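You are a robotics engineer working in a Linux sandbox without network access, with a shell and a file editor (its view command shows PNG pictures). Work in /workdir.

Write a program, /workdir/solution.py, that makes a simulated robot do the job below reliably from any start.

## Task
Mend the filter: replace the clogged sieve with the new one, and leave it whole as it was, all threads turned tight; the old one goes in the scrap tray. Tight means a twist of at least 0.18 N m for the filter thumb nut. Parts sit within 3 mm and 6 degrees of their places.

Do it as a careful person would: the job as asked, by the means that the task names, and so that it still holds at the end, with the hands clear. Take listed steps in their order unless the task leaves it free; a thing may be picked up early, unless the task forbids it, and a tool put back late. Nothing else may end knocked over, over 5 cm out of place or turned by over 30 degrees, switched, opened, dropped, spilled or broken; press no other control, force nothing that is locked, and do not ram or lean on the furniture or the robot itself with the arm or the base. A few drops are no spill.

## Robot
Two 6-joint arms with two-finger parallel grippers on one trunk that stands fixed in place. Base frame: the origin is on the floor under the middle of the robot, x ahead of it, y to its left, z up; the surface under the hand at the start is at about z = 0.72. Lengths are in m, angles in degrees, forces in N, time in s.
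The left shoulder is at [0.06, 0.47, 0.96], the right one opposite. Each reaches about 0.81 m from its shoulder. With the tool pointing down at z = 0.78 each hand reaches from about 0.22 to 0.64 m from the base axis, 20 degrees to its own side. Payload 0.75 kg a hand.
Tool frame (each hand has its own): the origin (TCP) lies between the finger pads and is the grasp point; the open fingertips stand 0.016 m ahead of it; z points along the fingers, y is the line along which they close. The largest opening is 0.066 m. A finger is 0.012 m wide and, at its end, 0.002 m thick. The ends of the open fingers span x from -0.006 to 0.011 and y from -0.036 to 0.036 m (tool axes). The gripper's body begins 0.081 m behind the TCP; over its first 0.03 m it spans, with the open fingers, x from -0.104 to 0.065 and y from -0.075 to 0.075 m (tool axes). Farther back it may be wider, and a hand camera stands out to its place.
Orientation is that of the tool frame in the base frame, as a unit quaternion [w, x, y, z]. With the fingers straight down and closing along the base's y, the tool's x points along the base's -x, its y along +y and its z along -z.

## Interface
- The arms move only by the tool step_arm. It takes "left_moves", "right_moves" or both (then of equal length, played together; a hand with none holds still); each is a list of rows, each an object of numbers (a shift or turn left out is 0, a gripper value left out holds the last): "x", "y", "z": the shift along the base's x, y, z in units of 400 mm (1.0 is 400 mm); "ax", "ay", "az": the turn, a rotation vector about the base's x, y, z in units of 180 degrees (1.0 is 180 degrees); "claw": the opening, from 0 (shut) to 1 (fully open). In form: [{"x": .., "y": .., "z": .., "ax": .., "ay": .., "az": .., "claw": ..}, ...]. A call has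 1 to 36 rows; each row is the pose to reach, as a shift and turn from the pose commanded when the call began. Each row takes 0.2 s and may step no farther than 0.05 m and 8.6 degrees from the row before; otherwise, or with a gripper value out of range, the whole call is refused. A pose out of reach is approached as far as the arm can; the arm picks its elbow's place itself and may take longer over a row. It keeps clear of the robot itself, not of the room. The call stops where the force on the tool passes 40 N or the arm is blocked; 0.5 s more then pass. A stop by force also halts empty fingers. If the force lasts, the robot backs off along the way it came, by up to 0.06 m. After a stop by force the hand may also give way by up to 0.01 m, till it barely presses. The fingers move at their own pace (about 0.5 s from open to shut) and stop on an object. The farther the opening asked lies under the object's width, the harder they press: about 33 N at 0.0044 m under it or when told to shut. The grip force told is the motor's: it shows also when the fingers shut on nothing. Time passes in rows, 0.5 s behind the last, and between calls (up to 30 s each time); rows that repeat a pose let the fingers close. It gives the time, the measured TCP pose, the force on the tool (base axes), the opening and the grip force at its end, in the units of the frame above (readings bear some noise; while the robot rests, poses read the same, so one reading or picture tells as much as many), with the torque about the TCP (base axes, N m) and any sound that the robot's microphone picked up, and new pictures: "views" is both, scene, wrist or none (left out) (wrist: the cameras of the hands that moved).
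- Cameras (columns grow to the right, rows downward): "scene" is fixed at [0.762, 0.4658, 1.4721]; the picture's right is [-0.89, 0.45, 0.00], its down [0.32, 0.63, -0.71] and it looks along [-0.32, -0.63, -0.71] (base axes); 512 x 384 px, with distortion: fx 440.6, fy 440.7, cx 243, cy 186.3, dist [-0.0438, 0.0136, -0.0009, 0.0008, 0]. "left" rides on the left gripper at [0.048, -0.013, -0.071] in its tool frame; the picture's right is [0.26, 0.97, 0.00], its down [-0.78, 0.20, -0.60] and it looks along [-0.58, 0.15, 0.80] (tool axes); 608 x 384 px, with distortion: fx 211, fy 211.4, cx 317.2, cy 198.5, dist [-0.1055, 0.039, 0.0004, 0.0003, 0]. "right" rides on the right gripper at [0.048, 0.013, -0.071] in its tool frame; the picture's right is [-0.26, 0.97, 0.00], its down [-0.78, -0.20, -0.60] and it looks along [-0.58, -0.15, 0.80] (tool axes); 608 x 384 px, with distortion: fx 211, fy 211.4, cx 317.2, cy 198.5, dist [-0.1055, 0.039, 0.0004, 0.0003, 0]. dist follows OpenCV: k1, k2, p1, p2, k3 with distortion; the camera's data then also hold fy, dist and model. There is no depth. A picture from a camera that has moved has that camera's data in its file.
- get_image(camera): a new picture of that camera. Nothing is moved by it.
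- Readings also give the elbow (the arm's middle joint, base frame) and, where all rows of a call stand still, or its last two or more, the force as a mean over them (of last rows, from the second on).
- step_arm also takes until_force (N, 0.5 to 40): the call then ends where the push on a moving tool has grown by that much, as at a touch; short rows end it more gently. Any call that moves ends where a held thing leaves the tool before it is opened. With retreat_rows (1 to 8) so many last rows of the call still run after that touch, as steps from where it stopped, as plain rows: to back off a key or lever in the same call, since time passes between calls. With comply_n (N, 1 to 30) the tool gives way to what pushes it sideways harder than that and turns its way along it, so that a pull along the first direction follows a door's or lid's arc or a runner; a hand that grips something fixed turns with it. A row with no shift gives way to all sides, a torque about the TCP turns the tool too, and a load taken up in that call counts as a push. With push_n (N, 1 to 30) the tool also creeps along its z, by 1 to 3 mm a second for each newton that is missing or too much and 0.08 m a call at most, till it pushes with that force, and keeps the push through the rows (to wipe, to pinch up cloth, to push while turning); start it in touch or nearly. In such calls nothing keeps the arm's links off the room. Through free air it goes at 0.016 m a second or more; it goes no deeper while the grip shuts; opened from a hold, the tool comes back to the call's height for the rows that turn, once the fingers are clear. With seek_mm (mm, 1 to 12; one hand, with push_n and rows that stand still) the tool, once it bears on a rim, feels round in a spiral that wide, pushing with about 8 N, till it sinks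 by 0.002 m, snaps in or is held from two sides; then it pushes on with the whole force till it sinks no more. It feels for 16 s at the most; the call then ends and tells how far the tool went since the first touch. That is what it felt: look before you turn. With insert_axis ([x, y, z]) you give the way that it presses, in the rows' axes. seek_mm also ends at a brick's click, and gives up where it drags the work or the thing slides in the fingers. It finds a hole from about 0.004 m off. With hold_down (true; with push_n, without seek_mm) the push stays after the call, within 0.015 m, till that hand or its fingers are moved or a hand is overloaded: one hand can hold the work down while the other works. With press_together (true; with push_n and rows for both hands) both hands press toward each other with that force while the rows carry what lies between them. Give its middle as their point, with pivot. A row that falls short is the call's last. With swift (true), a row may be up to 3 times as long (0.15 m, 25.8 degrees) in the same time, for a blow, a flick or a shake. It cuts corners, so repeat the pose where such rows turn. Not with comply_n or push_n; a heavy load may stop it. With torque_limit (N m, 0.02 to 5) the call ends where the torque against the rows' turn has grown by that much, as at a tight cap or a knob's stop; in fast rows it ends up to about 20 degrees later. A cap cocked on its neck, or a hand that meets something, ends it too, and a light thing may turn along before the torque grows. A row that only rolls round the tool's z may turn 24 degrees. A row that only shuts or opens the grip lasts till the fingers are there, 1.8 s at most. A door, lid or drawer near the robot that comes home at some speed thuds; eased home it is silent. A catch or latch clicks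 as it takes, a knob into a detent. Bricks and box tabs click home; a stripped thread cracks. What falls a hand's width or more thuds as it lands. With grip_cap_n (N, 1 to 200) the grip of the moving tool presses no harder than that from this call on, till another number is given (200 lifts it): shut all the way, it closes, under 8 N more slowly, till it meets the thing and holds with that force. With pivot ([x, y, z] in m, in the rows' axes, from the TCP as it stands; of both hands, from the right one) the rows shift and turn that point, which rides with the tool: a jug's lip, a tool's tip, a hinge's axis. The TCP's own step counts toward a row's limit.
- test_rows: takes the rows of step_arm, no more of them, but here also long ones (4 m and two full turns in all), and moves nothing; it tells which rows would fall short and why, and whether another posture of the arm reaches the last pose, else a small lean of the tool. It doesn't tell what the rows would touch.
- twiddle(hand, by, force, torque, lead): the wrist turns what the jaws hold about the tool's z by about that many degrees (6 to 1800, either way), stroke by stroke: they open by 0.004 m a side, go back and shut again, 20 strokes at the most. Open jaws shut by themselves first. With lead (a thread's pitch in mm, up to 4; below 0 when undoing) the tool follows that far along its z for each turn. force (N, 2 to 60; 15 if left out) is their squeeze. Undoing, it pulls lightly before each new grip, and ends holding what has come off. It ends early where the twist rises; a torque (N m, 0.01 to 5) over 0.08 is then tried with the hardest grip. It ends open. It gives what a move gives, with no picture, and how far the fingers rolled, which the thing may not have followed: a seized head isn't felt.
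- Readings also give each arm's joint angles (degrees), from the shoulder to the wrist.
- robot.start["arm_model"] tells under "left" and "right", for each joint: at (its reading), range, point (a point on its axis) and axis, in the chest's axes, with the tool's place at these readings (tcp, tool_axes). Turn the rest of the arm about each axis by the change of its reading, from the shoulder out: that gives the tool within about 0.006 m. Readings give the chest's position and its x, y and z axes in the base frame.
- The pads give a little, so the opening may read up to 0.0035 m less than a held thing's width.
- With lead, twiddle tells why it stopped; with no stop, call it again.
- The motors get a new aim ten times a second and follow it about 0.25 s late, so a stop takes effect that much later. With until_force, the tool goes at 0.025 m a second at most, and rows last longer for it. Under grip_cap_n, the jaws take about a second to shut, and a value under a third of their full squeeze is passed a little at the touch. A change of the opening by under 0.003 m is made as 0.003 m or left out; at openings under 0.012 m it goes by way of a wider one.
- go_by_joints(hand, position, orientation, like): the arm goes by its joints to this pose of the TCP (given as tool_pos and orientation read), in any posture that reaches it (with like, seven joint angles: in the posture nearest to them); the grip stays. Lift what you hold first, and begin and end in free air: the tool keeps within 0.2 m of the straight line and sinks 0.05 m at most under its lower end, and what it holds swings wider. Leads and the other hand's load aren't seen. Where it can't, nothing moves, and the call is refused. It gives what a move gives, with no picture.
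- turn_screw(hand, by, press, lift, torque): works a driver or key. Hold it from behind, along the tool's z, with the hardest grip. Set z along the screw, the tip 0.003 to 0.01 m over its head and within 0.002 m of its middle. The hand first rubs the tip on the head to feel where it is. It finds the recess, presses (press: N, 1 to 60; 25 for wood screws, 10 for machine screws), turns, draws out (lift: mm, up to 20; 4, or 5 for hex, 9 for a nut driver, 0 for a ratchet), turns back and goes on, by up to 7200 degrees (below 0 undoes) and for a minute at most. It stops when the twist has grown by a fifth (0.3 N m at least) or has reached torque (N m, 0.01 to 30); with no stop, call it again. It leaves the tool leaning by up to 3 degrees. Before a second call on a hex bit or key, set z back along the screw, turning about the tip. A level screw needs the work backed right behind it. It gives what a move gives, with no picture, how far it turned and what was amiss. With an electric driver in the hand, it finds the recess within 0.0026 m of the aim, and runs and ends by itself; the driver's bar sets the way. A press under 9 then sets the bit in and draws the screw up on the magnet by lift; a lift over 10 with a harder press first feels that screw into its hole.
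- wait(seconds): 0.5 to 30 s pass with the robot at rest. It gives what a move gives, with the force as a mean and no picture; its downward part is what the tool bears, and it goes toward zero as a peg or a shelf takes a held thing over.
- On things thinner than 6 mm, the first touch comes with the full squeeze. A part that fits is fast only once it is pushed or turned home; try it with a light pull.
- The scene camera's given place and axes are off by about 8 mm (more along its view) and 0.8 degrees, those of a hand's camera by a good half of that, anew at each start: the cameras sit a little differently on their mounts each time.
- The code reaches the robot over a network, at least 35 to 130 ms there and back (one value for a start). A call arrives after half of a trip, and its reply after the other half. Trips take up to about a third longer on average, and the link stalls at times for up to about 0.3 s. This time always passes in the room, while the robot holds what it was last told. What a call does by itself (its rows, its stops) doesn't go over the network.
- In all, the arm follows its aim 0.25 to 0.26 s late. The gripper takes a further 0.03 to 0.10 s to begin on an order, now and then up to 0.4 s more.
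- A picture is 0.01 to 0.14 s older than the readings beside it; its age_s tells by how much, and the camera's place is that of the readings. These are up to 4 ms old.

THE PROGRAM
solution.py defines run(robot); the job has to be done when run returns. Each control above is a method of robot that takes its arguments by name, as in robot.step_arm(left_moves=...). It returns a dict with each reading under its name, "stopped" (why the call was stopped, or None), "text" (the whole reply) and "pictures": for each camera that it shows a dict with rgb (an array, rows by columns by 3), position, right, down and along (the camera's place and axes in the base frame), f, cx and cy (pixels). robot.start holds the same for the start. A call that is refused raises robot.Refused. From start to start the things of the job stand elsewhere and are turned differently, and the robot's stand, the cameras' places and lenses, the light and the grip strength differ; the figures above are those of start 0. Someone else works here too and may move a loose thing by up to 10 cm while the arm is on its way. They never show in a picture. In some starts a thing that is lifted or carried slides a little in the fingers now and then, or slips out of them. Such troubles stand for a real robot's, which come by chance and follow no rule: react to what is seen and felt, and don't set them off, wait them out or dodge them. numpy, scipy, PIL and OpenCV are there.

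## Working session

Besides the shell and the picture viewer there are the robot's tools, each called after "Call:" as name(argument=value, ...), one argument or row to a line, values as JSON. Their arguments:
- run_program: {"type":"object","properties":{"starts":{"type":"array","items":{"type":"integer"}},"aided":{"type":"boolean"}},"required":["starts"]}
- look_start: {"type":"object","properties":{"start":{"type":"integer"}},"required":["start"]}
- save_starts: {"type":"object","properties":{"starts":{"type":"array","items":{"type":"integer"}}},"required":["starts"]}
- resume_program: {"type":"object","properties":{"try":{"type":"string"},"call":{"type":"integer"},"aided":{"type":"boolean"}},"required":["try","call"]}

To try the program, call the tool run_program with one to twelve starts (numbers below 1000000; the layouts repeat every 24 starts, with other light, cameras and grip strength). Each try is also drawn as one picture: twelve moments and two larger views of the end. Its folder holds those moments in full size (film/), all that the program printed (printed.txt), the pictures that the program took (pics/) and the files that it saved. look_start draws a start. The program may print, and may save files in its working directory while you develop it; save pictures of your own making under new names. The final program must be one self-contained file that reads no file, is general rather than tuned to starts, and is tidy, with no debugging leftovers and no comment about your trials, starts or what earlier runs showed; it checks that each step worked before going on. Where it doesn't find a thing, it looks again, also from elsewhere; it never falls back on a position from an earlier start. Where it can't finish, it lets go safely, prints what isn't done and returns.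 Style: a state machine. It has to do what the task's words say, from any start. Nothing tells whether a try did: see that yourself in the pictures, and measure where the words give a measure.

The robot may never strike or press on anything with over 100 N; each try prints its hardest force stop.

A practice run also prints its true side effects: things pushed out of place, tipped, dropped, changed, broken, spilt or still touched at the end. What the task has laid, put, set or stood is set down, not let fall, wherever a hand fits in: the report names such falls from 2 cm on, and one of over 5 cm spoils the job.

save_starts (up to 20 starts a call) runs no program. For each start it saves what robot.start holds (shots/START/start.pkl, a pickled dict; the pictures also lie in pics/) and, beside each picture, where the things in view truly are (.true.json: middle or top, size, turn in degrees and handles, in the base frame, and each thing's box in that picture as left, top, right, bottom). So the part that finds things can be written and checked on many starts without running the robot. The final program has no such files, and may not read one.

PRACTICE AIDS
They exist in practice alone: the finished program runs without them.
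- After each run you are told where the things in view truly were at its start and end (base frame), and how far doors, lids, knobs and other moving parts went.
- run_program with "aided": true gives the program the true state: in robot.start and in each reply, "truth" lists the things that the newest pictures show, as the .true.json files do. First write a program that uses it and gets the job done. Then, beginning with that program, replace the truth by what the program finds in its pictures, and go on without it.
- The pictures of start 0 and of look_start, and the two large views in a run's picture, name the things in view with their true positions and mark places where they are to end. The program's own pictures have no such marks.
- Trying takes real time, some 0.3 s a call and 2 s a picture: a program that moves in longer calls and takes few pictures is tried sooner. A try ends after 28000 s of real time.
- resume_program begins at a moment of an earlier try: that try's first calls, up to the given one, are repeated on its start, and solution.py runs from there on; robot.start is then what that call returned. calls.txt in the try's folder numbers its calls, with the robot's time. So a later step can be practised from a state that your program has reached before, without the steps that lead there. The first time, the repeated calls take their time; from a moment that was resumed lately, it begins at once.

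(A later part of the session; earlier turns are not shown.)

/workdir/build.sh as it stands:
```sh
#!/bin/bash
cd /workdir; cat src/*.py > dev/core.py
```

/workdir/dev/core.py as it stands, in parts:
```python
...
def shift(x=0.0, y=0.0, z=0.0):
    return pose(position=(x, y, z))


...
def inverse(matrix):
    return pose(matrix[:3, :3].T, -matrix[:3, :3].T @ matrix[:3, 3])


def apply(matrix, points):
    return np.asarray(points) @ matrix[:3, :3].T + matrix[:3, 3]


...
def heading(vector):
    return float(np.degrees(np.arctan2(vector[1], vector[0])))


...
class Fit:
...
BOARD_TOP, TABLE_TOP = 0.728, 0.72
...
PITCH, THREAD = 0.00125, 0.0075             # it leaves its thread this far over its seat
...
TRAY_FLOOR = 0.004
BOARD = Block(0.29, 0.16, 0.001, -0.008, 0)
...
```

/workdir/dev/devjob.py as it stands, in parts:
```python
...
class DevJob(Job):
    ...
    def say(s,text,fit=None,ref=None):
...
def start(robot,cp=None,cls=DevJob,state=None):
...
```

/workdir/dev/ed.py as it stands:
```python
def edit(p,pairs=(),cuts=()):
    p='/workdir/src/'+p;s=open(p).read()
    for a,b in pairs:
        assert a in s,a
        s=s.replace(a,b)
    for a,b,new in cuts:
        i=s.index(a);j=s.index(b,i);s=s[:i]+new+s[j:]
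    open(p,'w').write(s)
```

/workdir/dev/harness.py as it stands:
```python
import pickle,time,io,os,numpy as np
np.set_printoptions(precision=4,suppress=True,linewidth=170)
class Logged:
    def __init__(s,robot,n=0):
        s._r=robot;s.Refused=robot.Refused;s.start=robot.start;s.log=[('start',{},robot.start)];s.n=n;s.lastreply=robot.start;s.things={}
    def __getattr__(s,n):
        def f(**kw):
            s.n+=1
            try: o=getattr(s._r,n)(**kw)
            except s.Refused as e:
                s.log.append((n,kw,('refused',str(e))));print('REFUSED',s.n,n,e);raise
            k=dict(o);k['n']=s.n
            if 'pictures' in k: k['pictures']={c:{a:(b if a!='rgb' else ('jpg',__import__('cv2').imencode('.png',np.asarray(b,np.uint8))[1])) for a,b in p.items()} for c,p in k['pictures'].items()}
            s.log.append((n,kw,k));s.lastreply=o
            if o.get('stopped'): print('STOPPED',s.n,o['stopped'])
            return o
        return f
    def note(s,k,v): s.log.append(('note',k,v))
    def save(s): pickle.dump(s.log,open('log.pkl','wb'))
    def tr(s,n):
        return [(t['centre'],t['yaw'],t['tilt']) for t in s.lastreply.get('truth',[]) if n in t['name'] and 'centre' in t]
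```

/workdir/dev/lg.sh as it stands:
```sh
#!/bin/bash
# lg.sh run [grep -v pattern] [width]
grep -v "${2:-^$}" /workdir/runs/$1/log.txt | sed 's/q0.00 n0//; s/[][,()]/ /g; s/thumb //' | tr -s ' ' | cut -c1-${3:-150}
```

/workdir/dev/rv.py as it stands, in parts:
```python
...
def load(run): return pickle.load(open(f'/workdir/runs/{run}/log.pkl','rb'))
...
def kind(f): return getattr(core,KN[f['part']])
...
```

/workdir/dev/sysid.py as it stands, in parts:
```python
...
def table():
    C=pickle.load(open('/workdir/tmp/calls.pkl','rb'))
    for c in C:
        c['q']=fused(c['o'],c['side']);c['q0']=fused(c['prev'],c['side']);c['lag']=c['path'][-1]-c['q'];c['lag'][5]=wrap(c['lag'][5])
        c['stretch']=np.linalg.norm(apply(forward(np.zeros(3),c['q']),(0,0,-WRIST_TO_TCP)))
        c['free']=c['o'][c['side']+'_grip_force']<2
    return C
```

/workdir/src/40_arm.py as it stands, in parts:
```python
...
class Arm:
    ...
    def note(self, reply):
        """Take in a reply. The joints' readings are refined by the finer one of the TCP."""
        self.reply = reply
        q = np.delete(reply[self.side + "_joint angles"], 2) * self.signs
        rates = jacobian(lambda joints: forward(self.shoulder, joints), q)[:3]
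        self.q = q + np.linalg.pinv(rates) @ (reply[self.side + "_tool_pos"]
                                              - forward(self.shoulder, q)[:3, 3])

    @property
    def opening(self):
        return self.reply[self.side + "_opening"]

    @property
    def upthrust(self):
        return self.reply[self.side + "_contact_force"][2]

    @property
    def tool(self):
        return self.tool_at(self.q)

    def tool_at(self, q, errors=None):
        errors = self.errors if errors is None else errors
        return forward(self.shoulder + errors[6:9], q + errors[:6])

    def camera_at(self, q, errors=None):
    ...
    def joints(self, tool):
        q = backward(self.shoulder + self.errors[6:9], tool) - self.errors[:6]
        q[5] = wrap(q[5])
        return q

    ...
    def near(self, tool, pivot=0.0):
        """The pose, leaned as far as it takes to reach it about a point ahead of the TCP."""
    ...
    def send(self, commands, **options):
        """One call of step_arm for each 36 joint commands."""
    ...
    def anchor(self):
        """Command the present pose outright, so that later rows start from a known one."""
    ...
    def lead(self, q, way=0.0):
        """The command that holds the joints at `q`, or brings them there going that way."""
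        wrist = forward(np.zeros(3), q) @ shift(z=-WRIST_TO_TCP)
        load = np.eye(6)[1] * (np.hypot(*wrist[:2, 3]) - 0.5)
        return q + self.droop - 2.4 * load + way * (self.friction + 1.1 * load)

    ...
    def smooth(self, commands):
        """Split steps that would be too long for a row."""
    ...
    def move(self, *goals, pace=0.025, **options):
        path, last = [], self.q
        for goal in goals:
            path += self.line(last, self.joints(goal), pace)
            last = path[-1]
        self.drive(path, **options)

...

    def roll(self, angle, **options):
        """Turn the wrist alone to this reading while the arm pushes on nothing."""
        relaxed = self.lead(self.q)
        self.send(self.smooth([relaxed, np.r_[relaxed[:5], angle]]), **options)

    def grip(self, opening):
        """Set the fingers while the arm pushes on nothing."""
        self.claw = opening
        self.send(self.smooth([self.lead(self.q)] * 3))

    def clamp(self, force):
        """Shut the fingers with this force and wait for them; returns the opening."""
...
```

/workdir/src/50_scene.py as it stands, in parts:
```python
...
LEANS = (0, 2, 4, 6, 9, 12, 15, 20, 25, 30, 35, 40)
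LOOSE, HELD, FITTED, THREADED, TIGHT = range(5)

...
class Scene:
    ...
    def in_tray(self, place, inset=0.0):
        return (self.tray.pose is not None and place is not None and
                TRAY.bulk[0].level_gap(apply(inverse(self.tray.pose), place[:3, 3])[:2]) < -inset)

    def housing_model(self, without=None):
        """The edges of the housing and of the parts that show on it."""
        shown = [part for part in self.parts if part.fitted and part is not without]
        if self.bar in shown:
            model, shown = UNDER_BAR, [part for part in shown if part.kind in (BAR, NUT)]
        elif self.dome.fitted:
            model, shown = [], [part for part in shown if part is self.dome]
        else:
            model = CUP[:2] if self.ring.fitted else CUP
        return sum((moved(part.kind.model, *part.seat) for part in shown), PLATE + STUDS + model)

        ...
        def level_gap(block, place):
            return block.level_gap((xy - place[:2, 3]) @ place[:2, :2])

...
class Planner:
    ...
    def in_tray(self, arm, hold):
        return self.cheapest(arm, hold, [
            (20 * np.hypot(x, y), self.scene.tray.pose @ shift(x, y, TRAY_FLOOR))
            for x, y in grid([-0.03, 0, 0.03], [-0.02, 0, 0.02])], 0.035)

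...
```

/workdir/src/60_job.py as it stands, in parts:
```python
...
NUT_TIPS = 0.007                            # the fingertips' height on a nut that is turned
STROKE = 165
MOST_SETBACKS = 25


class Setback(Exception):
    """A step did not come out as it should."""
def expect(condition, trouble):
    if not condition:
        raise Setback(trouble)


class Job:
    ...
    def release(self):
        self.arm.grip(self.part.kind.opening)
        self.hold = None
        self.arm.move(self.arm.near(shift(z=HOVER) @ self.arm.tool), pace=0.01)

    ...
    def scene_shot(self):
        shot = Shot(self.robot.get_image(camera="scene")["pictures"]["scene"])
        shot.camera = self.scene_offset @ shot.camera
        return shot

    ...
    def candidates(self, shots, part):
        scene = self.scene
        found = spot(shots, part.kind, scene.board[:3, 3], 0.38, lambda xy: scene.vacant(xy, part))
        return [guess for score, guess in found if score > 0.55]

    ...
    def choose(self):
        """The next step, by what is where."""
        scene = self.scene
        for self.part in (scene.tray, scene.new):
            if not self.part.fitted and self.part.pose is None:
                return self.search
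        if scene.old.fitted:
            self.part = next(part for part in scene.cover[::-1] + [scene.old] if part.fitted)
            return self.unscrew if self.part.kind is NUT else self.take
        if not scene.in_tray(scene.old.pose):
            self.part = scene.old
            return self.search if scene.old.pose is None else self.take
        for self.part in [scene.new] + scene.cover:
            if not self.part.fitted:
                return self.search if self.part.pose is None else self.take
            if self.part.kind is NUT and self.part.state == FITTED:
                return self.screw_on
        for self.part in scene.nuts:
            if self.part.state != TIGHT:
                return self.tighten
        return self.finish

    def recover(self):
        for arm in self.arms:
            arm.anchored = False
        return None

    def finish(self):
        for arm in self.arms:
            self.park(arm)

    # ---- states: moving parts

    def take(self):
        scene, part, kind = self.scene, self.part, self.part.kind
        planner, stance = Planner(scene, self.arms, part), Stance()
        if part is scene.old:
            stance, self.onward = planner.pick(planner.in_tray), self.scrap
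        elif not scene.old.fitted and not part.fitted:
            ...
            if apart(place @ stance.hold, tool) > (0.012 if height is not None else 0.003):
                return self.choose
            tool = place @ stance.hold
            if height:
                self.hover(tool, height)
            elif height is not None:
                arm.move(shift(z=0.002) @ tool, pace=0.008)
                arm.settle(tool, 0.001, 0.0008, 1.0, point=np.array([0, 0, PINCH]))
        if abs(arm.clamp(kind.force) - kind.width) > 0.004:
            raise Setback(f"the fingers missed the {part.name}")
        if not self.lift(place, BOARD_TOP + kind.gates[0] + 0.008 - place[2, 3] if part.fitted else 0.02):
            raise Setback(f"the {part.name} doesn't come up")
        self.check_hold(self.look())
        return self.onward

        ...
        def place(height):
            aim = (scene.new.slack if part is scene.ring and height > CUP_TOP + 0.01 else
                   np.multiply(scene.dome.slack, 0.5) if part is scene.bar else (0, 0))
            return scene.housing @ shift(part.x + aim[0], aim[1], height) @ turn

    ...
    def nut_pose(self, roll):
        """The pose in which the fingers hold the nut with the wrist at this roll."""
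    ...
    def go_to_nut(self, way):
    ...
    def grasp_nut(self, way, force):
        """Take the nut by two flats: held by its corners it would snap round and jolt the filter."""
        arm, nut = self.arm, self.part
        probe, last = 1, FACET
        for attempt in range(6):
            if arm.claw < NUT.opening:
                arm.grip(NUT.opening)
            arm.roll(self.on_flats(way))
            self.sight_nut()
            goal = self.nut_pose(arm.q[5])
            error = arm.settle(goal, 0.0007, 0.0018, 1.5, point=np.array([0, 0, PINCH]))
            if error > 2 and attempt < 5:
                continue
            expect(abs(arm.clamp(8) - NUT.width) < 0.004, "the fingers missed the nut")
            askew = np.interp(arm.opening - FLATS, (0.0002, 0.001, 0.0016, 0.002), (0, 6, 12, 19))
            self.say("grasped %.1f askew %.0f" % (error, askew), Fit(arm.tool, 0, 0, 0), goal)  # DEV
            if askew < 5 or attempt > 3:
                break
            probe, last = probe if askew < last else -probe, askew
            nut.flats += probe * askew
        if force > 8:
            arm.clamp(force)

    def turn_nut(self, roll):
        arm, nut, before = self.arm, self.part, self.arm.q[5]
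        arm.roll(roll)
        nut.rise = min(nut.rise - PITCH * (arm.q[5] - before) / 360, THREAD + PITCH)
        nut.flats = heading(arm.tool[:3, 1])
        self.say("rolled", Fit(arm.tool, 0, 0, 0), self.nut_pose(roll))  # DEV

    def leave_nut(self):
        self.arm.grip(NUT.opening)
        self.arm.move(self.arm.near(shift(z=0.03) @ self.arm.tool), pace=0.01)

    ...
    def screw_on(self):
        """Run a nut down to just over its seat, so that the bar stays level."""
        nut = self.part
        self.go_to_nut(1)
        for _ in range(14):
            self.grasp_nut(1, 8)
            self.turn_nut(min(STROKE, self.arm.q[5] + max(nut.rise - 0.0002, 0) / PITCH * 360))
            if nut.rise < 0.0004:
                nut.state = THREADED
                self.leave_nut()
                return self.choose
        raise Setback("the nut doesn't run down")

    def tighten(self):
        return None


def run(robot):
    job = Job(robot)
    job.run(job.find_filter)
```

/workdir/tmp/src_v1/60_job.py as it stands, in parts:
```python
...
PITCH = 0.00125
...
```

```bash
cd /workdir; cat src/20_vision.py
```

```text
# --------------------------------------------------------------------------------------
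# Vision: edge models of the things are fitted to the pictures.
# --------------------------------------------------------------------------------------

RED, CYAN, BLUE, YELLOW, OCHRE, DARK, LIGHT, CREAM, GLASS = range(9)
HUES = np.array([(1, -0.5, -0.5), (-1, 0.5, 0.5), (-0.5, -0.5, 1), (0.5, 0.5, -1), (0, 1.2, -1.2),
                 (-0.33, -0.33, -0.33), (0.33, 0.33, 0.33), (1.5, 0, -0.6), (-1.5, 0, 0.9)],
                np.float32)


class Shot:
    """A picture, balanced so that the board is white, and the pose of its camera."""

    def __init__(self, picture):
        self.focal = np.array([picture["f"], picture.get("fy", picture["f"])])
        self.centre = np.array([picture["cx"], picture["cy"]])
        self.dist = np.array(picture.get("dist", np.zeros(5)), float)
        left, _, right = np.linalg.svd(
            np.array([picture["right"], picture["down"], picture["along"]]).T)
        self.camera = pose(left @ right, picture["position"])
        rgb = np.asarray(picture["rgb"], np.float32)
        smooth = cv2.blur(rgb, (5, 5)).reshape(-1, 3)
        grey = smooth[smooth.min(1) >= 0.72 * smooth.max(1)]
        level = grey.sum(1)
        low, high = np.percentile(level, [75, 96])
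        white = np.median(grey[(level >= low) & (level <= high)], axis=0)
        self.image = cv2.GaussianBlur(rgb / np.maximum(white, 40), (0, 0), 0.6)
        self.size = np.array(self.image.shape[1::-1])
        self.hidden = np.zeros(self.image.shape[:2], bool)
        self._slopes = {}

    def pixels(self, points):
        """Pixels of points given in the camera's frame."""
        x = points[..., :2] / np.maximum(points[..., 2:], 1e-3)
        a, b = x[..., :1], x[..., 1:]
        r = a * a + b * b
        k1, k2, p1, p2, k3 = self.dist
        skew = np.concatenate([2 * p1 * a * b + p2 * (r + 2 * a * a),
                               p1 * (r + 2 * b * b) + 2 * p2 * a * b], -1)
        return (x * (1 + r * (k1 + r * (k2 + r * k3))) + skew) * self.focal + self.centre

    def project(self, points):
        return self.pixels(apply(inverse(self.camera), points))

    def on_plane(self, pixels, height):
        """Where the rays through the pixels meet a level plane."""
        pixels = np.asarray(pixels, float)
        ray = np.concatenate([(pixels - self.centre) / self.focal,
                              np.ones(pixels.shape[:-1] + (1,))], -1)
        for _ in range(15):
            ray[..., :2] += 0.8 * (pixels - self.pixels(ray)) / self.focal
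        ray = ray @ self.camera[:3, :3].T
        eye = self.camera[:3, 3]
        return eye + ray * (height - eye[2]) / np.minimum(ray[..., 2:], -1e-3)

    def index(self, pixels):
        """Rows, columns and whether each pixel is in plain view."""
        inside = ((pixels > 3) & (pixels < self.size - 4)).all(-1)
        cell = np.clip(pixels + 0.5, 0, self.size - 1).astype(int)
        return cell[..., 1], cell[..., 0], inside & ~self.hidden[cell[..., 1], cell[..., 0]]

    def colours(self, pixels):
        pixels = np.clip(pixels, -1e4, 1e4).astype(np.float32)
        return cv2.remap(self.image, pixels[..., 0], pixels[..., 1], cv2.INTER_CUBIC,
                         borderMode=cv2.BORDER_REPLICATE)

    def slopes(self, blur):
        """Slopes of each hue, scaled so that they equal the contrast of a step."""
        if blur not in self._slopes:
            hues = cv2.GaussianBlur(self.image, (0, 0), blur) @ HUES.T
            hues *= 2.5 * float(np.hypot(blur, 1.2))
            self._slopes[blur] = np.gradient(hues, axis=1), np.gradient(hues, axis=0)
        return self._slopes[blur]

    def hide(self, points, margin):
        """Leave out what lies behind the convex hull of these points."""
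        hull = cv2.convexHull(self.project(points).clip(-3000, 3000).astype(np.int32))
        mask = cv2.fillConvexPoly(np.zeros(self.hidden.shape, np.uint8), hull, 1)
        self.hidden |= cv2.dilate(mask, np.ones((2 * margin + 1,) * 2, np.uint8)) > 0


def circle(radius, x=0.0, count=36):
    angles = (np.arange(count) + 0.5) * 2 * np.pi / count
    return np.c_[x + radius * np.cos(angles), radius * np.sin(angles)]


def oblong(half_x, half_y, radius, count=4):
    corners = [(1, 1), (-1, 1), (-1, -1), (1, -1)]
    return np.array([(sx * (half_x - radius) + radius * np.cos(angle),
                      sy * (half_y - radius) + radius * np.sin(angle))
                     for k, (sx, sy) in enumerate(corners)
                     for angle in (np.linspace(0, 1, count) + k) * np.pi / 2])


class Prism:
    """An upright convex solid. `far`, `near`, `foot` and `side` give the hue that falls off
    outwards across the far and near top edge, the near bottom edge and the outline's sides."""

    def __init__(self, outline, bottom, top, far=None, near=None, foot=None, side=None,
                 opaque=True, step=0.003):
        self.outline, self.bottom, self.top, self.step = outline, bottom, top, step
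        self.far, self.near, self.foot, self.side, self.opaque = far, near, foot, side, opaque
        sides = np.roll(outline, -1, 0) - outline
        self.along = np.c_[unit(sides), np.zeros(len(sides))]
        self.out = np.cross(self.along, UP)
        counts = np.maximum(1, np.round(np.linalg.norm(sides, axis=1) / step)).astype(int)
        self.face = np.repeat(np.arange(len(sides)), counts)
        parts = np.concatenate([(np.arange(n) + 0.5) / n for n in counts])
        self.rim = outline[self.face] + sides[self.face] * parts[:, None]
        self.normals = np.r_[self.out, [UP, -UP]]
        self.offsets = np.r_[(self.out[:, :2] * outline).sum(1), top, -bottom]

    def edges(self, eye):
        """Points, tangents, outward directions and hue of each edge as seen from `eye`."""
        facing = self.out @ eye > self.offsets[:-2]
        front = facing[self.face]
        for chosen, height, hue in ((~front, self.top, self.far), (front, self.top, self.near),
                                    (front, self.bottom, self.foot)):
            if hue is not None and chosen.any():
                face = self.face[chosen]
                yield (np.c_[self.rim[chosen], np.full(len(face), height)],
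                       self.along[face], self.out[face], hue)
        if self.side is not None:
            heights = np.arange(self.bottom + self.step / 2, self.top, self.step)
            ones = np.ones((len(heights), 1))
            for k in np.nonzero(facing != np.roll(facing, 1))[0]:
                yield (np.c_[ones * self.outline[k], heights], ones * UP,
                       ones * unit(self.out[k] + self.out[k - 1]), self.side)

    def covers(self, eye, points, grow=0.0):
        """Whether the solid stands between the eye and each point."""
        rays = points - eye
        rates = rays @ self.normals.T
        times = (self.offsets + grow - self.normals @ eye) / np.where(rates == 0, 1e-12, rates)
        end = 1 - 0.0015 / np.linalg.norm(rays, axis=1)
        return (np.where(rates < 0, times, 0).max(1)
                < np.minimum(np.where(rates >= 0, times, 1).min(1), end))

    def distance(self, points):
        return (points @ self.normals.T - self.offsets).max(-1)


class Line:
    """A straight edge that is always in view."""
    opaque = False

    def __init__(self, start, end, outward, hue, count):
        ones = np.ones((count, 1))
        self.edge = (np.linspace(start, end, count), ones * unit(np.subtract(end, start)),
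                     ones * outward, hue)

    def edges(self, eye):
        yield self.edge


@dataclass
class Fit:
    pose: np.ndarray
    quality: float          # the share of the model's edge that was found, 0 to 1
    count: int              # edge points in view
    information: np.ndarray  # inverse covariance of a twist in the model's frame


def spread(shifts, turns, frame=np.eye(4)):
    """Columns of twists that span how far a pose may be off along and about `frame`'s axes."""
    columns = np.zeros((6, 6))
    columns[:3, :3] = frame[:3, :3] * shifts
    columns[3:, 3:] = frame[:3, :3] * turns
    columns[:3, 3:] = np.cross(frame[:3, 3], np.radians(columns[3:, 3:]).T).T
    return columns


def visible_edges(shot, model, place, others=(), masked=True):
    """The model's edge points in view, with their pixels, normals in the picture and hues."""
    seen = inverse(shot.camera) @ place
    eye = inverse(seen)[:3, 3]
    pieces = []
    for solid in model:
        for points, along, out, hue in solid.edges(eye):
            free = np.ones(len(points), bool)
            for other in model:
                if other is not solid and other.opaque and solid.opaque:
                    free &= ~other.covers(eye, points + 0.0005 * out)
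            pieces.append((points[free], along[free], out[free], np.full(free.sum(), hue)))
    if not pieces:
        return np.zeros((0, 3)), np.zeros((0, 2)), np.zeros((0, 2)), np.zeros(0, int)
    points, along, out, hues = (np.concatenate(piece) for piece in zip(*pieces))
    pixels = shot.pixels(apply(seen, points))
    normals = unit(shot.pixels(apply(seen, points + 1e-4 * along)) - pixels) @ [[0, -1], [1, 0]]
    outward = shot.pixels(apply(seen, points + 1e-4 * out)) - pixels
    normals *= np.sign((outward * normals).sum(1))[:, None]
    free = apply(seen, points)[:, 2] > 0.02
    if masked:
        free &= shot.index(pixels)[2]
    for solids, where in others:
        into = inverse(where) @ place
        for solid in solids:
            if solid.opaque:
                free &= ~solid.covers(apply(into, eye), apply(into, points), 0.001)
    return points[free], pixels[free], normals[free], hues[free]


def nearest_edges(shot, pixels, normals, hues, reach):
    """Offset along each normal, and strength, of the best edge within `reach` pixels."""
    steps = np.arange(-reach - 1, reach + 1.01, 0.5)
    profile = (shot.colours(pixels[:, None] + normals[:, None] * steps[:, None])
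               * HUES[hues][:, None]).sum(2)
    fall = profile[:, :-2] - profile[:, 2:]
    before, middle, after, steps = fall[:, :-2], fall[:, 1:-1], fall[:, 2:], steps[2:-2]
    peaks = np.where((middle >= before) & (middle >= after), np.maximum(middle, 0), 0)
    best = (np.sqrt(peaks) * np.exp(-0.5 * (steps / reach) ** 2)).argmax(1)
    at = np.arange(len(pixels)), best
    curve = np.minimum(before[at] - 2 * middle[at] + after[at], -1e-6)
    return steps[best] + 0.5 * np.clip(0.5 * (before[at] - after[at]) / curve, -1, 1), peaks[at]


def hunt(shot, model, place, doubt, others=(), seed=0, size=500):
    """A coarse search over the poses that `doubt` allows; returns their coefficients."""
    random = np.random.default_rng(seed)
    points, _, normals, hues = visible_edges(shot, model, place, others, masked=False)
    if len(points) < 8:
        return np.zeros(6)
    some = random.permutation(len(points))[:160]
    points, normals, hues = points[some], normals[some], hues[some]
    seen = inverse(shot.camera) @ place
    trials = random.normal(size=(4 * size, 6))
    trials[0] = 0
    for blur, jitter in ((4, 0.15), (4, 0.1), (2.5, 0.08), (2.5, 0.05), (2.5, 0.04),
                         (1.2, 0.03), (1.2, 0.02), (1.2, 0.0)):
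        twists = trials @ doubt.T
        moved = points @ from_vector(twists[:, 3:]).transpose(0, 2, 1) + twists[:, None, :3]
        rows, columns, free = shot.index(shot.pixels(apply(seen, moved)))
        right, down = shot.slopes(blur)
        fall = -(right[rows, columns, hues] * normals[:, 0]
                 + down[rows, columns, hues] * normals[:, 1])
        scores = np.where(free, np.tanh(fall / 0.15), 0.2).mean(1) - 0.004 * (trials ** 2).sum(1)
        elite = trials[np.argsort(-scores)[:size // 12]]
        a, b, c = elite[random.integers(len(elite), size=(3, size))]
        trials = a + 0.5 * (b - c) + jitter * random.normal(size=(size, 6))
        trials[:len(elite)] = elite
    return trials[0]


def refine(shot, model, place, doubt, others=(), start=np.zeros(6), reaches=(6, 4, 3, 3, 3)):
    """Pull the model's edges onto the picture's, within what `doubt` allows."""
    state = np.array(start, float)
    for reach in reaches:
        current = place @ twist(doubt @ state)
        points, pixels, normals, hues = visible_edges(shot, model, current, others)
        if len(points) < 8:
            return Fit(current, 0.0, len(points), np.zeros((6, 6)))
        offsets, strength = nearest_edges(shot, pixels, normals, hues, reach)
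        rates = np.stack([((shot.project(apply(current @ twist(step), points)) - pixels)
                           * normals).sum(1) / step.sum()
                          for step in np.diag([1e-5] * 3 + [1e-3] * 3)], 1)
        trust = np.clip(strength / 0.06, 0, 1) * (strength > 0.012)
        scaled, change = rates @ doubt, np.zeros(6)
        for _ in range(6):
            weights = trust / (1 + ((offsets - scaled @ change) / (0.25 * reach)) ** 2) ** 2
            change = np.linalg.solve(scaled.T @ (scaled * weights[:, None]) + np.eye(6),
                                     scaled.T @ (weights * offsets) - state)
        state += change
    misses = offsets - scaled @ change
    quality = (np.clip(strength / 0.04, 0, 1) * np.exp(-0.5 * (misses / 0.8) ** 2)).mean()
    return Fit(place @ twist(doubt @ state), float(quality), len(points),
               rates.T @ (rates * weights[:, None]))


def locate(shot, model, place, doubt, others=(), hunts=1, enough=0.75):
    """The best fit near `place`: by refining first, then after coarse searches."""
    best = refine(shot, model, place, doubt, others)
    for seed in range(hunts):
        if best.quality >= enough and best.count >= 30:
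            break
        fit = refine(shot, model, place, doubt, others,
                     hunt(shot, model, place, doubt, others, seed))
        best = max(best, fit, key=lambda f: f.quality * min(f.count, 30))
    return best


# --------------------------------------------------------------------------------------
# Search: the pictures' colours are laid out on a level plane and matched with outlines.
# --------------------------------------------------------------------------------------

def ramp(values, low, high):
    return np.clip((values - low) / (high - low), 0, 1)


def likeness(colours, name):
    """How much each colour is like the named one, from 0 to 1."""
    level = colours.mean(-1)
    r, g, b = np.moveaxis(colours, -1, 0) / (3 * level + 0.15)
    if name == "red":
        return ramp(r - np.maximum(g, b), 0.1, 0.2) * ramp(g - b, 0.14, 0.08)
    if name == "yellow":
        return ramp(np.minimum(r, g) - b, 0.1, 0.18) * ramp(r - g, 0.16, 0.1)
    if name == "brown":
        return ramp(g - b, 0.03, 0.07) * ramp(r - g, 0.03, 0.07) * ramp(level, 0.7, 0.55)
    if name == "blue":
        return ramp(b - g, 0.12, 0.2)
    if name == "table":
        return ramp(b - r, 0.07, 0.14)
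    if name == "glass":
        return ramp(g - r, 0.012, 0.035) * ramp(b - r, 0.15, 0.11) * ramp(level, 0.45, 0.6)
    neutral = ramp(np.ptp([r, g, b], axis=0), 0.1, 0.05)
    if name == "black":
        return ramp(level, 0.5, 0.35) * neutral
    return ramp(level, 0.5, 0.7) * neutral


class Plan:
    """A square grid of cells round a point, seen from above."""

    def __init__(self, middle, half, cell):
        self.cell = cell
        steps = np.arange(-half, half + cell / 2, cell)
        self.xy = np.asarray(middle)[:2] + np.stack(np.meshgrid(steps, steps), -1)

    def paint(self, shots, height, name):
        """Likeness to a colour of what the pictures show at each cell, and where they show it."""
        total, count = np.zeros((2,) + self.xy.shape[:2], np.float32)
        points = np.concatenate([self.xy, np.full(total.shape + (1,), height)], -1)
        for shot in shots:
            seen = apply(inverse(shot.camera), points)
            pixels = shot.pixels(seen).clip(-1e4, 1e4)
            shown = shot.index(pixels)[2] & (seen[..., 2] > 0.02)
            total += shown * likeness(shot.colours(pixels).clip(0), name)
            count += shown
        return total / np.maximum(count, 1), count > 0

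    def peaks(self, scores, yaws, height, count, apart=0.02):
        """The best poses, with their scores, in a stack of one score map for each yaw."""
        best, which, found = np.max(scores, 0), np.argmax(scores, 0), []
        for _ in range(count):
            at = np.unravel_index(best.argmax(), best.shape)
            found.append((float(best[at]), pose(rot_z(yaws[which[at]]), (*self.xy[at], height))))
            best[np.linalg.norm(self.xy - self.xy[at], axis=-1) < apart] = -9
        return found

    def match(self, inside, outside, block, band, yaws):
        """Score maps for a block's outline, with `inside` in it and `outside` in a band round it."""
        half = self.cell * np.ceil((np.hypot(block.half_x, block.half_y) + band) / self.cell)
        xy = Plan((0, 0), half, self.cell).xy
        scores = []
        for yaw in yaws:
            gap = block.level_gap(xy @ rot_z(yaw)[:2, :2])
            masks = (gap < 0) & (gap > -3 * band), (gap > 0) & (gap < band)
            scores.append(sum(cv2.filter2D(evidence.astype(np.float32), -1, mask / mask.sum(),
                                           borderType=cv2.BORDER_CONSTANT)
                              for evidence, mask in zip((inside, outside), masks)) / 2)
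        return np.array(scores)
```

```bash
cd /workdir; python3 - <<'E'
import pickle
L=pickle.load(open('runs/040_start3/log.pkl','rb'))
seen=set()
for e in L:
    if e[0]=='step_arm' and isinstance(e[2],dict):
        seen|=set(e[2].keys())
        t=e[2]['text']
        if any(w in t for w in('crack','sound','click','thud')): print(e[2]['n'],t[:300])
print(seen)
print([e for e in L if e[0]=='step_arm'][-1][2]['text'])
E
cat runs/040_start3/printed.txt | tail -20
```

```text
STOPPED 908 stopped in row 2 (left hand): the held thing left the tool; the commanded pose is now the measured one
Setback: stopped in row 2 (left hand): the held thing left the tool; the commanded pose is now the measured one
== 908 t1280 recover thumb nut +0.06 [2s]Traceback (most recent call last):
  File "<stdin>", line 2, in <module>
ModuleNotFoundError: No module named 'core'
```

```bash
cd /workdir; PYTHONPATH=dev python3 - <<'E'
import pickle
L=pickle.load(open('runs/040_start3/log.pkl','rb'))
seen=set()
for e in L:
    if e[0]=='step_arm' and isinstance(e[2],dict):
        seen|=set(e[2].keys())
        t=e[2]['text']
        if any(w in t for w in('crack','sound','click','thud')): print(e[2]['n'],t[:300])
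print(seen)
print([e for e in L if e[0]=='step_arm'][-1][2]['text'])
E
grep -l "thud" runs/*/log.pkl | head; cat solution.py
```

```text
runs/024_start0/log.pkl
runs/024_start14/log.pkl
runs/024_start3/log.pkl
import sys;sys.path.insert(0,'/workdir/dev')
from devjob import *
class J(DevJob):
    def tighten(s):
        a=s.arm
        for s.part,force,lim in ((s.scene.nuts[1],33,.47),(s.scene.nuts[0],33,.47),(s.scene.nuts[1],33,1.5)):
            s.checkpoint(s.tighten)
            s.go_to_nut(1);s.grasp_nut(1,force);roll=a.q[5];mz=0;a.roll(roll);o=a.opening
            while roll<STROKE-10:
                roll+=10 if mz<.22 else 4
                a.send([np.r_[a.command[:5],roll]]*2)
                mz=a.reply[a.side+'_moment'][2]
                s.say('roll %.0f lag %.2f g%.1f %s'%(roll,roll-a.q[5],a.reply[a.side+'_grip_force'],a.reply.get('sound') or ''))
                if mz>lim or a.opening>o+.0012: break
            s.part.flats=heading(a.tool[:3,1])
            print('  ',[l for l in a.reply['text'].splitlines() if not l.startswith(('left','right','chest'))])
            s.leave_nut()
def run(robot): start(robot,cp='039_start3/cp/0818_tighten.pkl',cls=J)Traceback (most recent call last):
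  File "<stdin>", line 2, in <module>
  File "/workdir/dev/core.py", line 5, in <module>
    import cv2
ModuleNotFoundError: No module named 'cv2'
```

```bash
cd /workdir; which -a python python3; head -3 dev/vfit.py; PYTHONPATH=dev python - <<'E'
import pickle
L=pickle.load(open('runs/040_start3/log.pkl','rb'))
seen=set()
for e in L:
    if e[0]=='step_arm' and isinstance(e[2],dict):
        seen|=set(e[2].keys())
        t=e[2]['text']
        if any(w in t for w in('crack','sound','click','thud')): print(e[2]['n'],t[:300])
print(seen)
print([e for e in L if e[0]=='step_arm'][-1][2]['text'])
E
echo $PYTHONPATH
```

```text
/bin/python
/bin/python3
import sys;sys.path.insert(0,'/workdir/dev')
from rv import *
f=fits(sys.argv[1],lambda f:f['text'].startswith(sys.argv[2]) and f['n']==int(sys.argv[3]))[0]
  File "<stdin>", line 2, in <module>
  File "/workdir/dev/core.py", line 5, in <module>
    import cv2
ModuleNotFoundError: No module named 'cv2'
```

```bash
cd /workdir; PYTHONPATH=$PYTHONPATH:dev python - <<'E'
import pickle
L=pickle.load(open('runs/040_start3/log.pkl','rb'))
seen=set()
for e in L:
    if e[0]=='step_arm' and isinstance(e[2],dict):
        seen|=set(e[2].keys())
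        t=e[2]['text']
        if any(w in t for w in('crack','sound','click','thud')): print(e[2]['n'],t[:300])
print(seen)
print([e for e in L if e[0]=='step_arm'][-1][2]['text'])
E
grep -a -o ".\{60\}thud.\{60\}" runs/024_start0/log.pkl | head -3
```

```text
{'right_grip_force', 'n', 'truth', 'left_contact_force', 'right_elbow', 'right_contact_force', 'left_mean force', 'chest axes', 'time_s', 'right_tool_pos', 'pictures', 'right_orientation', 'right_opening', 'right_moment', 'left_elbow', 'right_joint angles', 'stopped in row 2 (left hand)', 'right_mean force', 'left_tool_pos', 'stopped', 'text', 'left_joint angles', 'left_moment', "left joints allow a turn about the tool's z of", 'left_orientation', 'left_grip_force', 'left_opening', 'chest position'}
time_s: 1279.7
left_tool_pos: [0.4969, 0.1825, 0.8414]
left_orientation: [-0.016, -0.561, 0.827, -0.006]
left_contact_force: [-3.7, 2.5, -0.1]
left_moment: [-0.09, -0.06, -0.04]
left_opening: 0.0
left_grip_force: 25.6
left_joint angles: [32.6, 41.2, 0.0, 69.4, 2.1, 69.6, 100.1]
left_elbow: [0.2639, 0.3398, 1.1461]
right_tool_pos: [0.2947, -0.452, 1.0554]
right_orientation: [0.01, 0.001, 1.0, 0.024]
right_contact_force: [0.7, 0.3, 0.1]
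right_moment: [0.03, 0.03, 0.0]
right_opening: 0.0661
right_grip_force: 0.1
right_joint angles: [2.1, -24.3, 0.0, 114.9, 2.6, 88.2, 2.2]
right_elbow: [-0.0089, -0.4729, 1.2581]
left joints allow a turn about the tool's z of: [270.0, -70.0]
chest position: [-0.0, -0.0, 0.96]
chest axes: [[1.0, 0.0, 0.0], [0.0, 1.0, 0.0], [0.0, 0.0, 1.0]]
stopped in row 2 (left hand): the held thing left the tool; the commanded pose is now the measured one
```

```bash
cd /workdir; python - <<'E'
import sys;sys.path.insert(0,'dev')
from ed import *
edit('40_arm.py',[('''    @property
    def tool(self):
        return self.tool_at(self.q)
''','''    @property
    def torque(self):
        """What the wrist has to overcome as it rolls clockwise."""
        return float(-self.tool[:3, 2] @ self.reply[self.side + "_moment"])

    @property
    def tool(self):
        return self.tool_at(self.q)
''')],[('    def roll(self','    def grip(','''    def roll(self, angle, push=0.0):
        """Turn the wrist alone to this reading; the arm aims `push` lower than it stands."""
        q = self.joints(shift(z=-push) @ self.tool) if push else self.q
        command = self.lead(q, np.clip((q - self.q) / 0.2, -1, 1))
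        self.send(self.smooth([command, np.r_[command[:5], angle]]))

    def roll_on(self, step):
        """Turn the wrist a step farther and let it rest; returns the torque."""
        self.send([self.command + np.eye(6)[5] * step] * 3)
        return self.torque

''')])
edit('50_scene.py',[('LOOSE, HELD, FITTED, THREADED, TIGHT = range(5)','LOOSE, HELD, FITTED, THREADED, SNUG, TIGHT = range(6)'),
('''    def housing_model(''','''    def grounded(self, place):
        """The pose put on what lies under it: the tray, the board or the table."""
        on_board = BOARD.level_gap(apply(inverse(self.board), place[:3, 3])[:2]) < 0
        height = (BOARD_TOP + TRAY_FLOOR * self.in_tray(place)) if on_board else TABLE_TOP
        return shift(z=height - place[2, 3]) @ place

    def housing_model(''')])
edit('60_job.py',[
('STROKE = 165\n','STROKE = 165\nSNUG_TORQUE, TIGHT_TORQUE = 0.13, 0.31\n'),
('''        return [guess for score, guess in found if score > 0.55]''','''        return [guess if part is scene.tray else scene.grounded(guess)
                for score, guess in found if score > 0.55]'''),
('''        for self.part in scene.nuts:
            if self.part.state != TIGHT:
                return self.tighten
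        return self.finish
''','''        self.part = min(scene.nuts[::-1], key=lambda nut: nut.state)
        return self.finish if self.part.state == TIGHT else self.tighten
'''),
('''            askew = np.interp''','''            if abs(arm.tool[2, 3] - goal[2, 3]) > 0.004 and attempt < 5:
                continue
            askew = np.interp'''),
('''    def turn_nut(self, roll):
        arm, nut, before = self.arm, self.part, self.arm.q[5]
        arm.roll(roll)
        nut.rise = min(nut.rise - PITCH * (arm.q[5] - before) / 360, THREAD + PITCH)
        nut.flats = heading(arm.tool[:3, 1])
        self.say("rolled", Fit(arm.tool, 0, 0, 0), self.nut_pose(roll))  # DEV
''','''    def turn_nut(self, roll, push=0.0):
        before = self.arm.q[5]
        self.arm.roll(roll, push)
        self.note_turn(before)
        self.say("rolled", Fit(self.arm.tool, 0, 0, 0), self.nut_pose(roll))  # DEV

    def note_turn(self, before):
        arm, nut = self.arm, self.part
        nut.rise = min(nut.rise - PITCH * (arm.q[5] - before) / 360, THREAD + PITCH)
        nut.flats = heading(arm.tool[:3, 1])
'''),
('''            self.turn_nut(min(STROKE, self.arm.q[5] + max(nut.rise - 0.0002, 0) / PITCH * 360))
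''','''            self.turn_nut(min(STROKE, self.arm.q[5] + max(nut.rise - 0.0002, 0) / PITCH * 360),
                          0.003 if nut.rise > THREAD - 0.0007 else 0.0)
'''),
('''        if abs(arm.clamp(kind.force) - kind.width) > 0.004:
            raise Setback(f"the fingers missed the {part.name}")
''','''        expect(abs(arm.clamp(kind.force) - kind.width) < 0.004, f"the fingers missed the {part.name}")
        if abs(arm.tool[2, 3] - tool[2, 3]) > 0.0035:
            print("STRAYED")  # DEV
            self.release()
            return self.choose
'''),
],[('    def recover(self)','    def finish(','''    def recover(self):
        """Get the hand clear, and note what it has lost."""
        arm, part = self.arm, self.part
        print("RECOVER", part and part.name, arm.opening, arm.tool[:3, 3])  # DEV
        arm.anchored = False
        if self.hold is not None and abs(arm.opening - part.kind.width) > 0.004:
            self.hold, part.state = None, LOOSE
            self.scene_shot(); print("LOST", self.robot.tr(part.name))  # DEV
        if self.hold is None:
            arm.claw = max(arm.opening, part.kind.opening if part else 0)
        arm.anchor()
        arm.grip(arm.claw)
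        arm.move(arm.near(shift(z=0.03) @ arm.tool), pace=0.008)
        return self.choose if self.hold is None else self.onward

'''),
('    def tighten(self)','def run(robot)','''    def tighten(self):
        """Turn a nut by small steps till it resists: lightly while the other one is slack."""
        nut = self.part
        final = all(other is nut or other.state > THREADED for other in self.scene.nuts)
        wanted = TIGHT_TORQUE if final else SNUG_TORQUE
        self.go_to_nut(1)
        arm = self.arm
        arm.roll(arm.q[5] + 5)
        idle = np.mean([arm.roll_on(6) for _ in range(6)])
        self.say("idle %.2f" % idle)  # DEV
        for _ in range(4):
            self.grasp_nut(1, 33)
            arm.roll(arm.q[5])
            opening, torques = arm.opening, [0.0]
            while arm.q[5] < STROKE and abs(arm.opening - opening) < 0.001:
                before = arm.q[5]
                torques.append(arm.roll_on(3 if torques[-1] > 0.06 or len(torques) < 3 else 9) - idle)
                self.note_turn(before)
                self.say("torque %.2f roll %.0f rise %.2f" % (torques[-1], arm.q[5], nut.rise * 1e3))  # DEV
                if np.mean(torques[-2:]) > wanted or torques[-1] > wanted + 0.07:
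                    nut.state = TIGHT if final else SNUG
                    self.leave_nut()
                    return self.choose
        raise Setback("the nut doesn't come tight")


''')])
E
./build.sh
cat > solution.py <<'E'
import sys;sys.path.insert(0,'/workdir/dev')
from devjob import *
def run(robot): start(robot,cp='039_start3/cp/0818_tighten.pkl',state='choose')
E
python -c "import solution"; sed -i 's/^MOST_SETBACKS = 25/MOST_SETBACKS = 8/' src/60_job.py; ./build.sh
```

```text
(no output)
```

Call:
resume_program(
  try="039_start3",
  call=818,
  aided=true,
)

```text
start 3: the program ran to its end; ended at 1322 s after 116 calls; force stops 0; side effects: none; picture: runs/041_start3/film.png
truly, at the start (base frame, m): filter housing middle [0.508, 0.137, 0.78], turned -99.0 degrees; new sieve middle [0.408, 0.401, 0.755], turned -83.0 degrees; baffle ring middle [0.497, 0.139, 0.775], turned -99.0 degrees; filter dome middle [0.497, 0.139, 0.782], turned -99.0 degrees; clamp bar middle [0.497, 0.139, 0.81], turned -99.0 degrees; filter thumb nut middle [0.506, 0.198, 0.823], turned -99.0 degrees; filter thumb nut middle [0.487, 0.08, 0.823], turned -99.0 degrees; scrap tray top [0.485, -0.048, 0.732], turned -83.0 degrees; filter service board middle [0.438, 0.162, 0.724], turned -83.0 degrees; scrap tray middle [0.485, -0.048, 0.74], turned -83.0 degrees
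truly, at the end (base frame, m): filter housing middle [0.505, 0.136, 0.78], turned -101.0 degrees; baffle ring middle [0.495, 0.139, 0.775], turned -101.0 degrees; filter dome middle [0.494, 0.138, 0.782], turned -101.0 degrees; clamp bar middle [0.494, 0.138, 0.81], turned -102.0 degrees; filter thumb nut middle [0.506, 0.197, 0.823], turned 162.0 degrees; filter thumb nut middle [0.482, 0.08, 0.824], turned -105.0 degrees; clogged sieve middle [0.463, -0.018, 0.759], turned -121.0 degrees; scrap tray top [0.485, -0.049, 0.732], turned -83.0 degrees
== 933 t1317 finish thumb nut +0.06 [1s]
```

```bash
cd /workdir; dev/lg.sh 041_start3 "track\|sink\|choose" 110 | awk '{print}' | sed 's/ F .* Mz/ Mz/' | cut -c1-90
```

```text
== 818 t1169 tighten nut +0.06 0s 
 820 l nut 0.2 q0.92 n66 -0.1 0.1 -0.5 | -0.0 0.0 -0.0 o45.5 Mz -0.12 0.506 0.197 0.824 -8
 829 l idle 0.10 o45.5 Mz 0.09 0.506 0.197 0.824 -85.0 0 
 831 l nut 0.2 q0.89 n66 -0.3 0.1 0.2 | -0.0 0.0 -0.0 o45.5 Mz -0.12 0.506 0.197 0.824 -85
 836 l grasped 0.6 askew 0 0.6 0.3 -1.5 | 0.1 0.4 0.0 o25.5 Mz 0.05 0.506 0.197 0.824 -85.
 839 l torque 0.02 roll -145 rise 0.19 o24.8 Mz 0.12 0.506 0.197 0.824 -88.0 0 
 840 l torque 0.03 roll -142 rise 0.18 o24.8 Mz 0.12 0.506 0.197 0.824 -90.0 0 
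 841 l torque 0.01 roll -133 rise 0.15 o24.8 Mz 0.11 0.506 0.197 0.824 -99.0 0 
 842 l torque 0.01 roll -124 rise 0.12 o24.8 Mz 0.11 0.506 0.197 0.824 -109.0 0 
 843 l torque 0.02 roll -115 rise 0.09 o24.8 Mz 0.12 0.506 0.197 0.823 -117.0 0 
 844 l torque 0.01 roll -106 rise 0.06 o24.8 Mz 0.11 0.506 0.197 0.823 -127.0 0 
 845 l torque 0.02 roll -97 rise 0.03 o24.8 Mz 0.12 0.506 0.197 0.823 -136.0 0 
 846 l torque 0.03 roll -88 rise -0.00 o24.8 Mz 0.12 0.506 0.197 0.823 -144.0 0 
 847 l torque -0.02 roll -78 rise -0.04 o24.8 Mz 0.07 0.506 0.197 0.823 -154.0 0 
 848 l torque 0.04 roll -70 rise -0.07 o24.8 Mz 0.14 0.506 0.197 0.823 -163.0 0 
 849 l torque 0.07 roll -61 rise -0.10 o24.8 Mz 0.16 0.506 0.197 0.823 -171.0 0 
 850 l torque 0.02 roll -58 rise -0.11 o24.8 Mz 0.12 0.506 0.197 0.823 -175.0 0 
 851 l torque 0.05 roll -49 rise -0.14 o24.8 Mz 0.14 0.506 0.197 0.823 177.0 0 
 852 l torque 0.13 roll -40 rise -0.17 o24.8 Mz 0.22 0.506 0.197 0.823 168.0 0 
 853 l torque 0.12 roll -36 rise -0.18 o24.8 Mz 0.21 0.506 0.197 0.823 164.0 0 
 854 l torque 0.23 roll -34 rise -0.19 o24.8 Mz 0.32 0.506 0.197 0.823 162.0 0 
== 856 t1219 tighten nut -0.06 1s 
 858 l nut 0.2 q0.85 n66 -0.3 0.0 1.5 | 0.0 -0.0 -0.0 o44.8 Mz -0.09 0.482 0.08 0.824 31.0
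 867 l idle 0.08 o44.8 Mz -0.01 0.482 0.08 0.824 31.0 0 
 869 l nut 0.2 q0.88 n66 -0.6 -0.1 1.6 | -0.1 -0.1 0.0 o44.8 Mz -0.12 0.482 0.08 0.824 31.
 874 l grasped 0.5 askew 0 -0.4 -0.1 -0.3 | -0.5 0.1 -0.1 o25.5 Mz 0.02 0.482 0.08 0.824 3
 877 l torque 0.04 roll -136 rise 0.20 o24.8 Mz 0.12 0.482 0.08 0.824 28.0 0 
 878 l torque 0.04 roll -134 rise 0.19 o24.8 Mz 0.12 0.482 0.08 0.824 25.0 0 
 879 l torque 0.06 roll -124 rise 0.16 o24.8 Mz 0.15 0.482 0.08 0.824 16.0 0 
 880 l torque 0.02 roll -122 rise 0.15 o24.8 Mz 0.1 0.482 0.08 0.824 13.0 0 
 881 l torque 0.07 roll -113 rise 0.12 o24.8 Mz 0.15 0.482 0.08 0.824 4.0 0 
 882 l torque 0.07 roll -110 rise 0.11 o24.8 Mz 0.15 0.482 0.08 0.824 1.0 0 
 883 l torque 0.06 roll -107 rise 0.10 o24.8 Mz 0.14 0.482 0.08 0.824 -2.0 0 
 884 l torque 0.08 roll -97 rise 0.06 o24.8 Mz 0.16 0.482 0.08 0.824 -11.0 0 
 885 l torque 0.08 roll -94 rise 0.05 o24.8 Mz 0.16 0.482 0.08 0.824 -14.0 0 
 886 l torque 0.07 roll -91 rise 0.04 o24.8 Mz 0.15 0.482 0.08 0.824 -17.0 0 
 887 l torque 0.04 roll -88 rise 0.03 o24.8 Mz 0.12 0.482 0.08 0.824 -20.0 0 
 888 l torque 0.05 roll -80 rise 0.00 o24.8 Mz 0.13 0.482 0.08 0.824 -29.0 0 
 889 l torque 0.10 roll -70 rise -0.03 o24.8 Mz 0.18 0.482 0.08 0.824 -38.0 0 
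 890 l torque 0.12 roll -67 rise -0.04 o24.8 Mz 0.2 0.482 0.08 0.824 -41.0 0 
 891 l torque 0.06 roll -64 rise -0.05 o24.8 Mz 0.14 0.482 0.08 0.824 -44.0 0 
 892 l torque 0.11 roll -56 rise -0.08 o24.8 Mz 0.19 0.482 0.08 0.824 -53.0 0 
 893 l torque 0.10 roll -52 rise -0.09 o24.8 Mz 0.18 0.482 0.08 0.824 -56.0 0 
 894 l torque 0.10 roll -50 rise -0.10 o24.8 Mz 0.18 0.482 0.08 0.824 -59.0 0 
 895 l torque 0.09 roll -46 rise -0.11 o24.8 Mz 0.17 0.482 0.08 0.824 -62.0 0 
 896 l torque 0.14 roll -44 rise -0.12 o24.8 Mz 0.22 0.482 0.08 0.824 -65.0 0 
 897 l torque 0.17 roll -40 rise -0.13 o24.8 Mz 0.25 0.482 0.08 0.824 -68.0 0 
 898 l torque 0.17 roll -37 rise -0.14 o24.8 Mz 0.25 0.482 0.08 0.824 -71.0 0 
 899 l torque 0.14 roll -34 rise -0.15 o24.8 Mz 0.22 0.482 0.08 0.824 -74.0 0 
 900 l torque 0.14 roll -31 rise -0.16 o24.8 Mz 0.22 0.482 0.08 0.824 -77.0 0 
 901 l torque 0.19 roll -29 rise -0.17 o24.8 Mz 0.27 0.482 0.08 0.824 -79.0 0 
 902 l torque 0.17 roll -26 rise -0.18 o24.8 Mz 0.25 0.482 0.08 0.824 -82.0 0 
 903 l torque 0.23 roll -22 rise -0.20 o24.8 Mz 0.31 0.482 0.08 0.824 -85.0 0 
 904 l torque 0.25 roll -20 rise -0.21 o24.8 Mz 0.33 0.482 0.08 0.824 -88.0 0 
 905 l torque 0.21 roll -17 rise -0.22 o24.8 Mz 0.29 0.482 0.08 0.824 -91.0 0 
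 906 l torque 0.27 roll -14 rise -0.23 o24.8 Mz 0.35 0.482 0.08 0.824 -94.0 0 
 907 l torque 0.25 roll -11 rise -0.24 o24.8 Mz 0.33 0.482 0.08 0.824 -96.0 0 
 908 l torque 0.27 roll -8 rise -0.25 o24.8 Mz 0.35 0.482 0.08 0.824 -100.0 0 
 909 l torque 0.34 roll -5 rise -0.26 o24.8 Mz 0.42 0.482 0.08 0.824 -103.0 0 
 910 l torque 0.29 roll -2 rise -0.27 o24.8 Mz 0.37 0.482 0.08 0.824 -105.0 0 
== 912 t1289 tighten nut +0.06 1s 
 914 l nut -0.2 q0.88 n66 -0.2 0.2 0.4 | 0.0 0.1 0.0 o45.1 Mz -0.07 0.506 0.197 0.823 163.
 923 l idle 0.10 o45.1 Mz 0.14 0.506 0.197 0.823 163.0 0 
 925 l nut -0.2 q0.84 n66 -0.4 0.3 0.1 | -0.0 0.1 0.0 o45.1 Mz -0.08 0.506 0.197 0.823 163
 928 l grasped 0.5 askew 0 0.8 -0.1 0.7 | 0.3 0.9 0.2 o25.5 Mz 0.08 0.506 0.197 0.823 163.
 931 l torque 0.40 roll -121 rise -0.20 o24.8 Mz 0.5 0.506 0.197 0.823 162.0 0 
== 933 t1317 finish nut +0.06 1s 
```

```bash
cd /workdir; ./build.sh; cat > solution.py <<'E'
import sys;sys.path.insert(0,'/workdir/dev')
from devjob import *
def run(robot): start(robot)
E
python -c "import solution"; grep -n "MOST_SETBACKS =" src/60_job.py; df -h /workdir | tail -1; du -sh runs
```

```text
12:MOST_SETBACKS = 8
/dev/vda        252G  2.5G   79G   4% /
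1020M	runs
```

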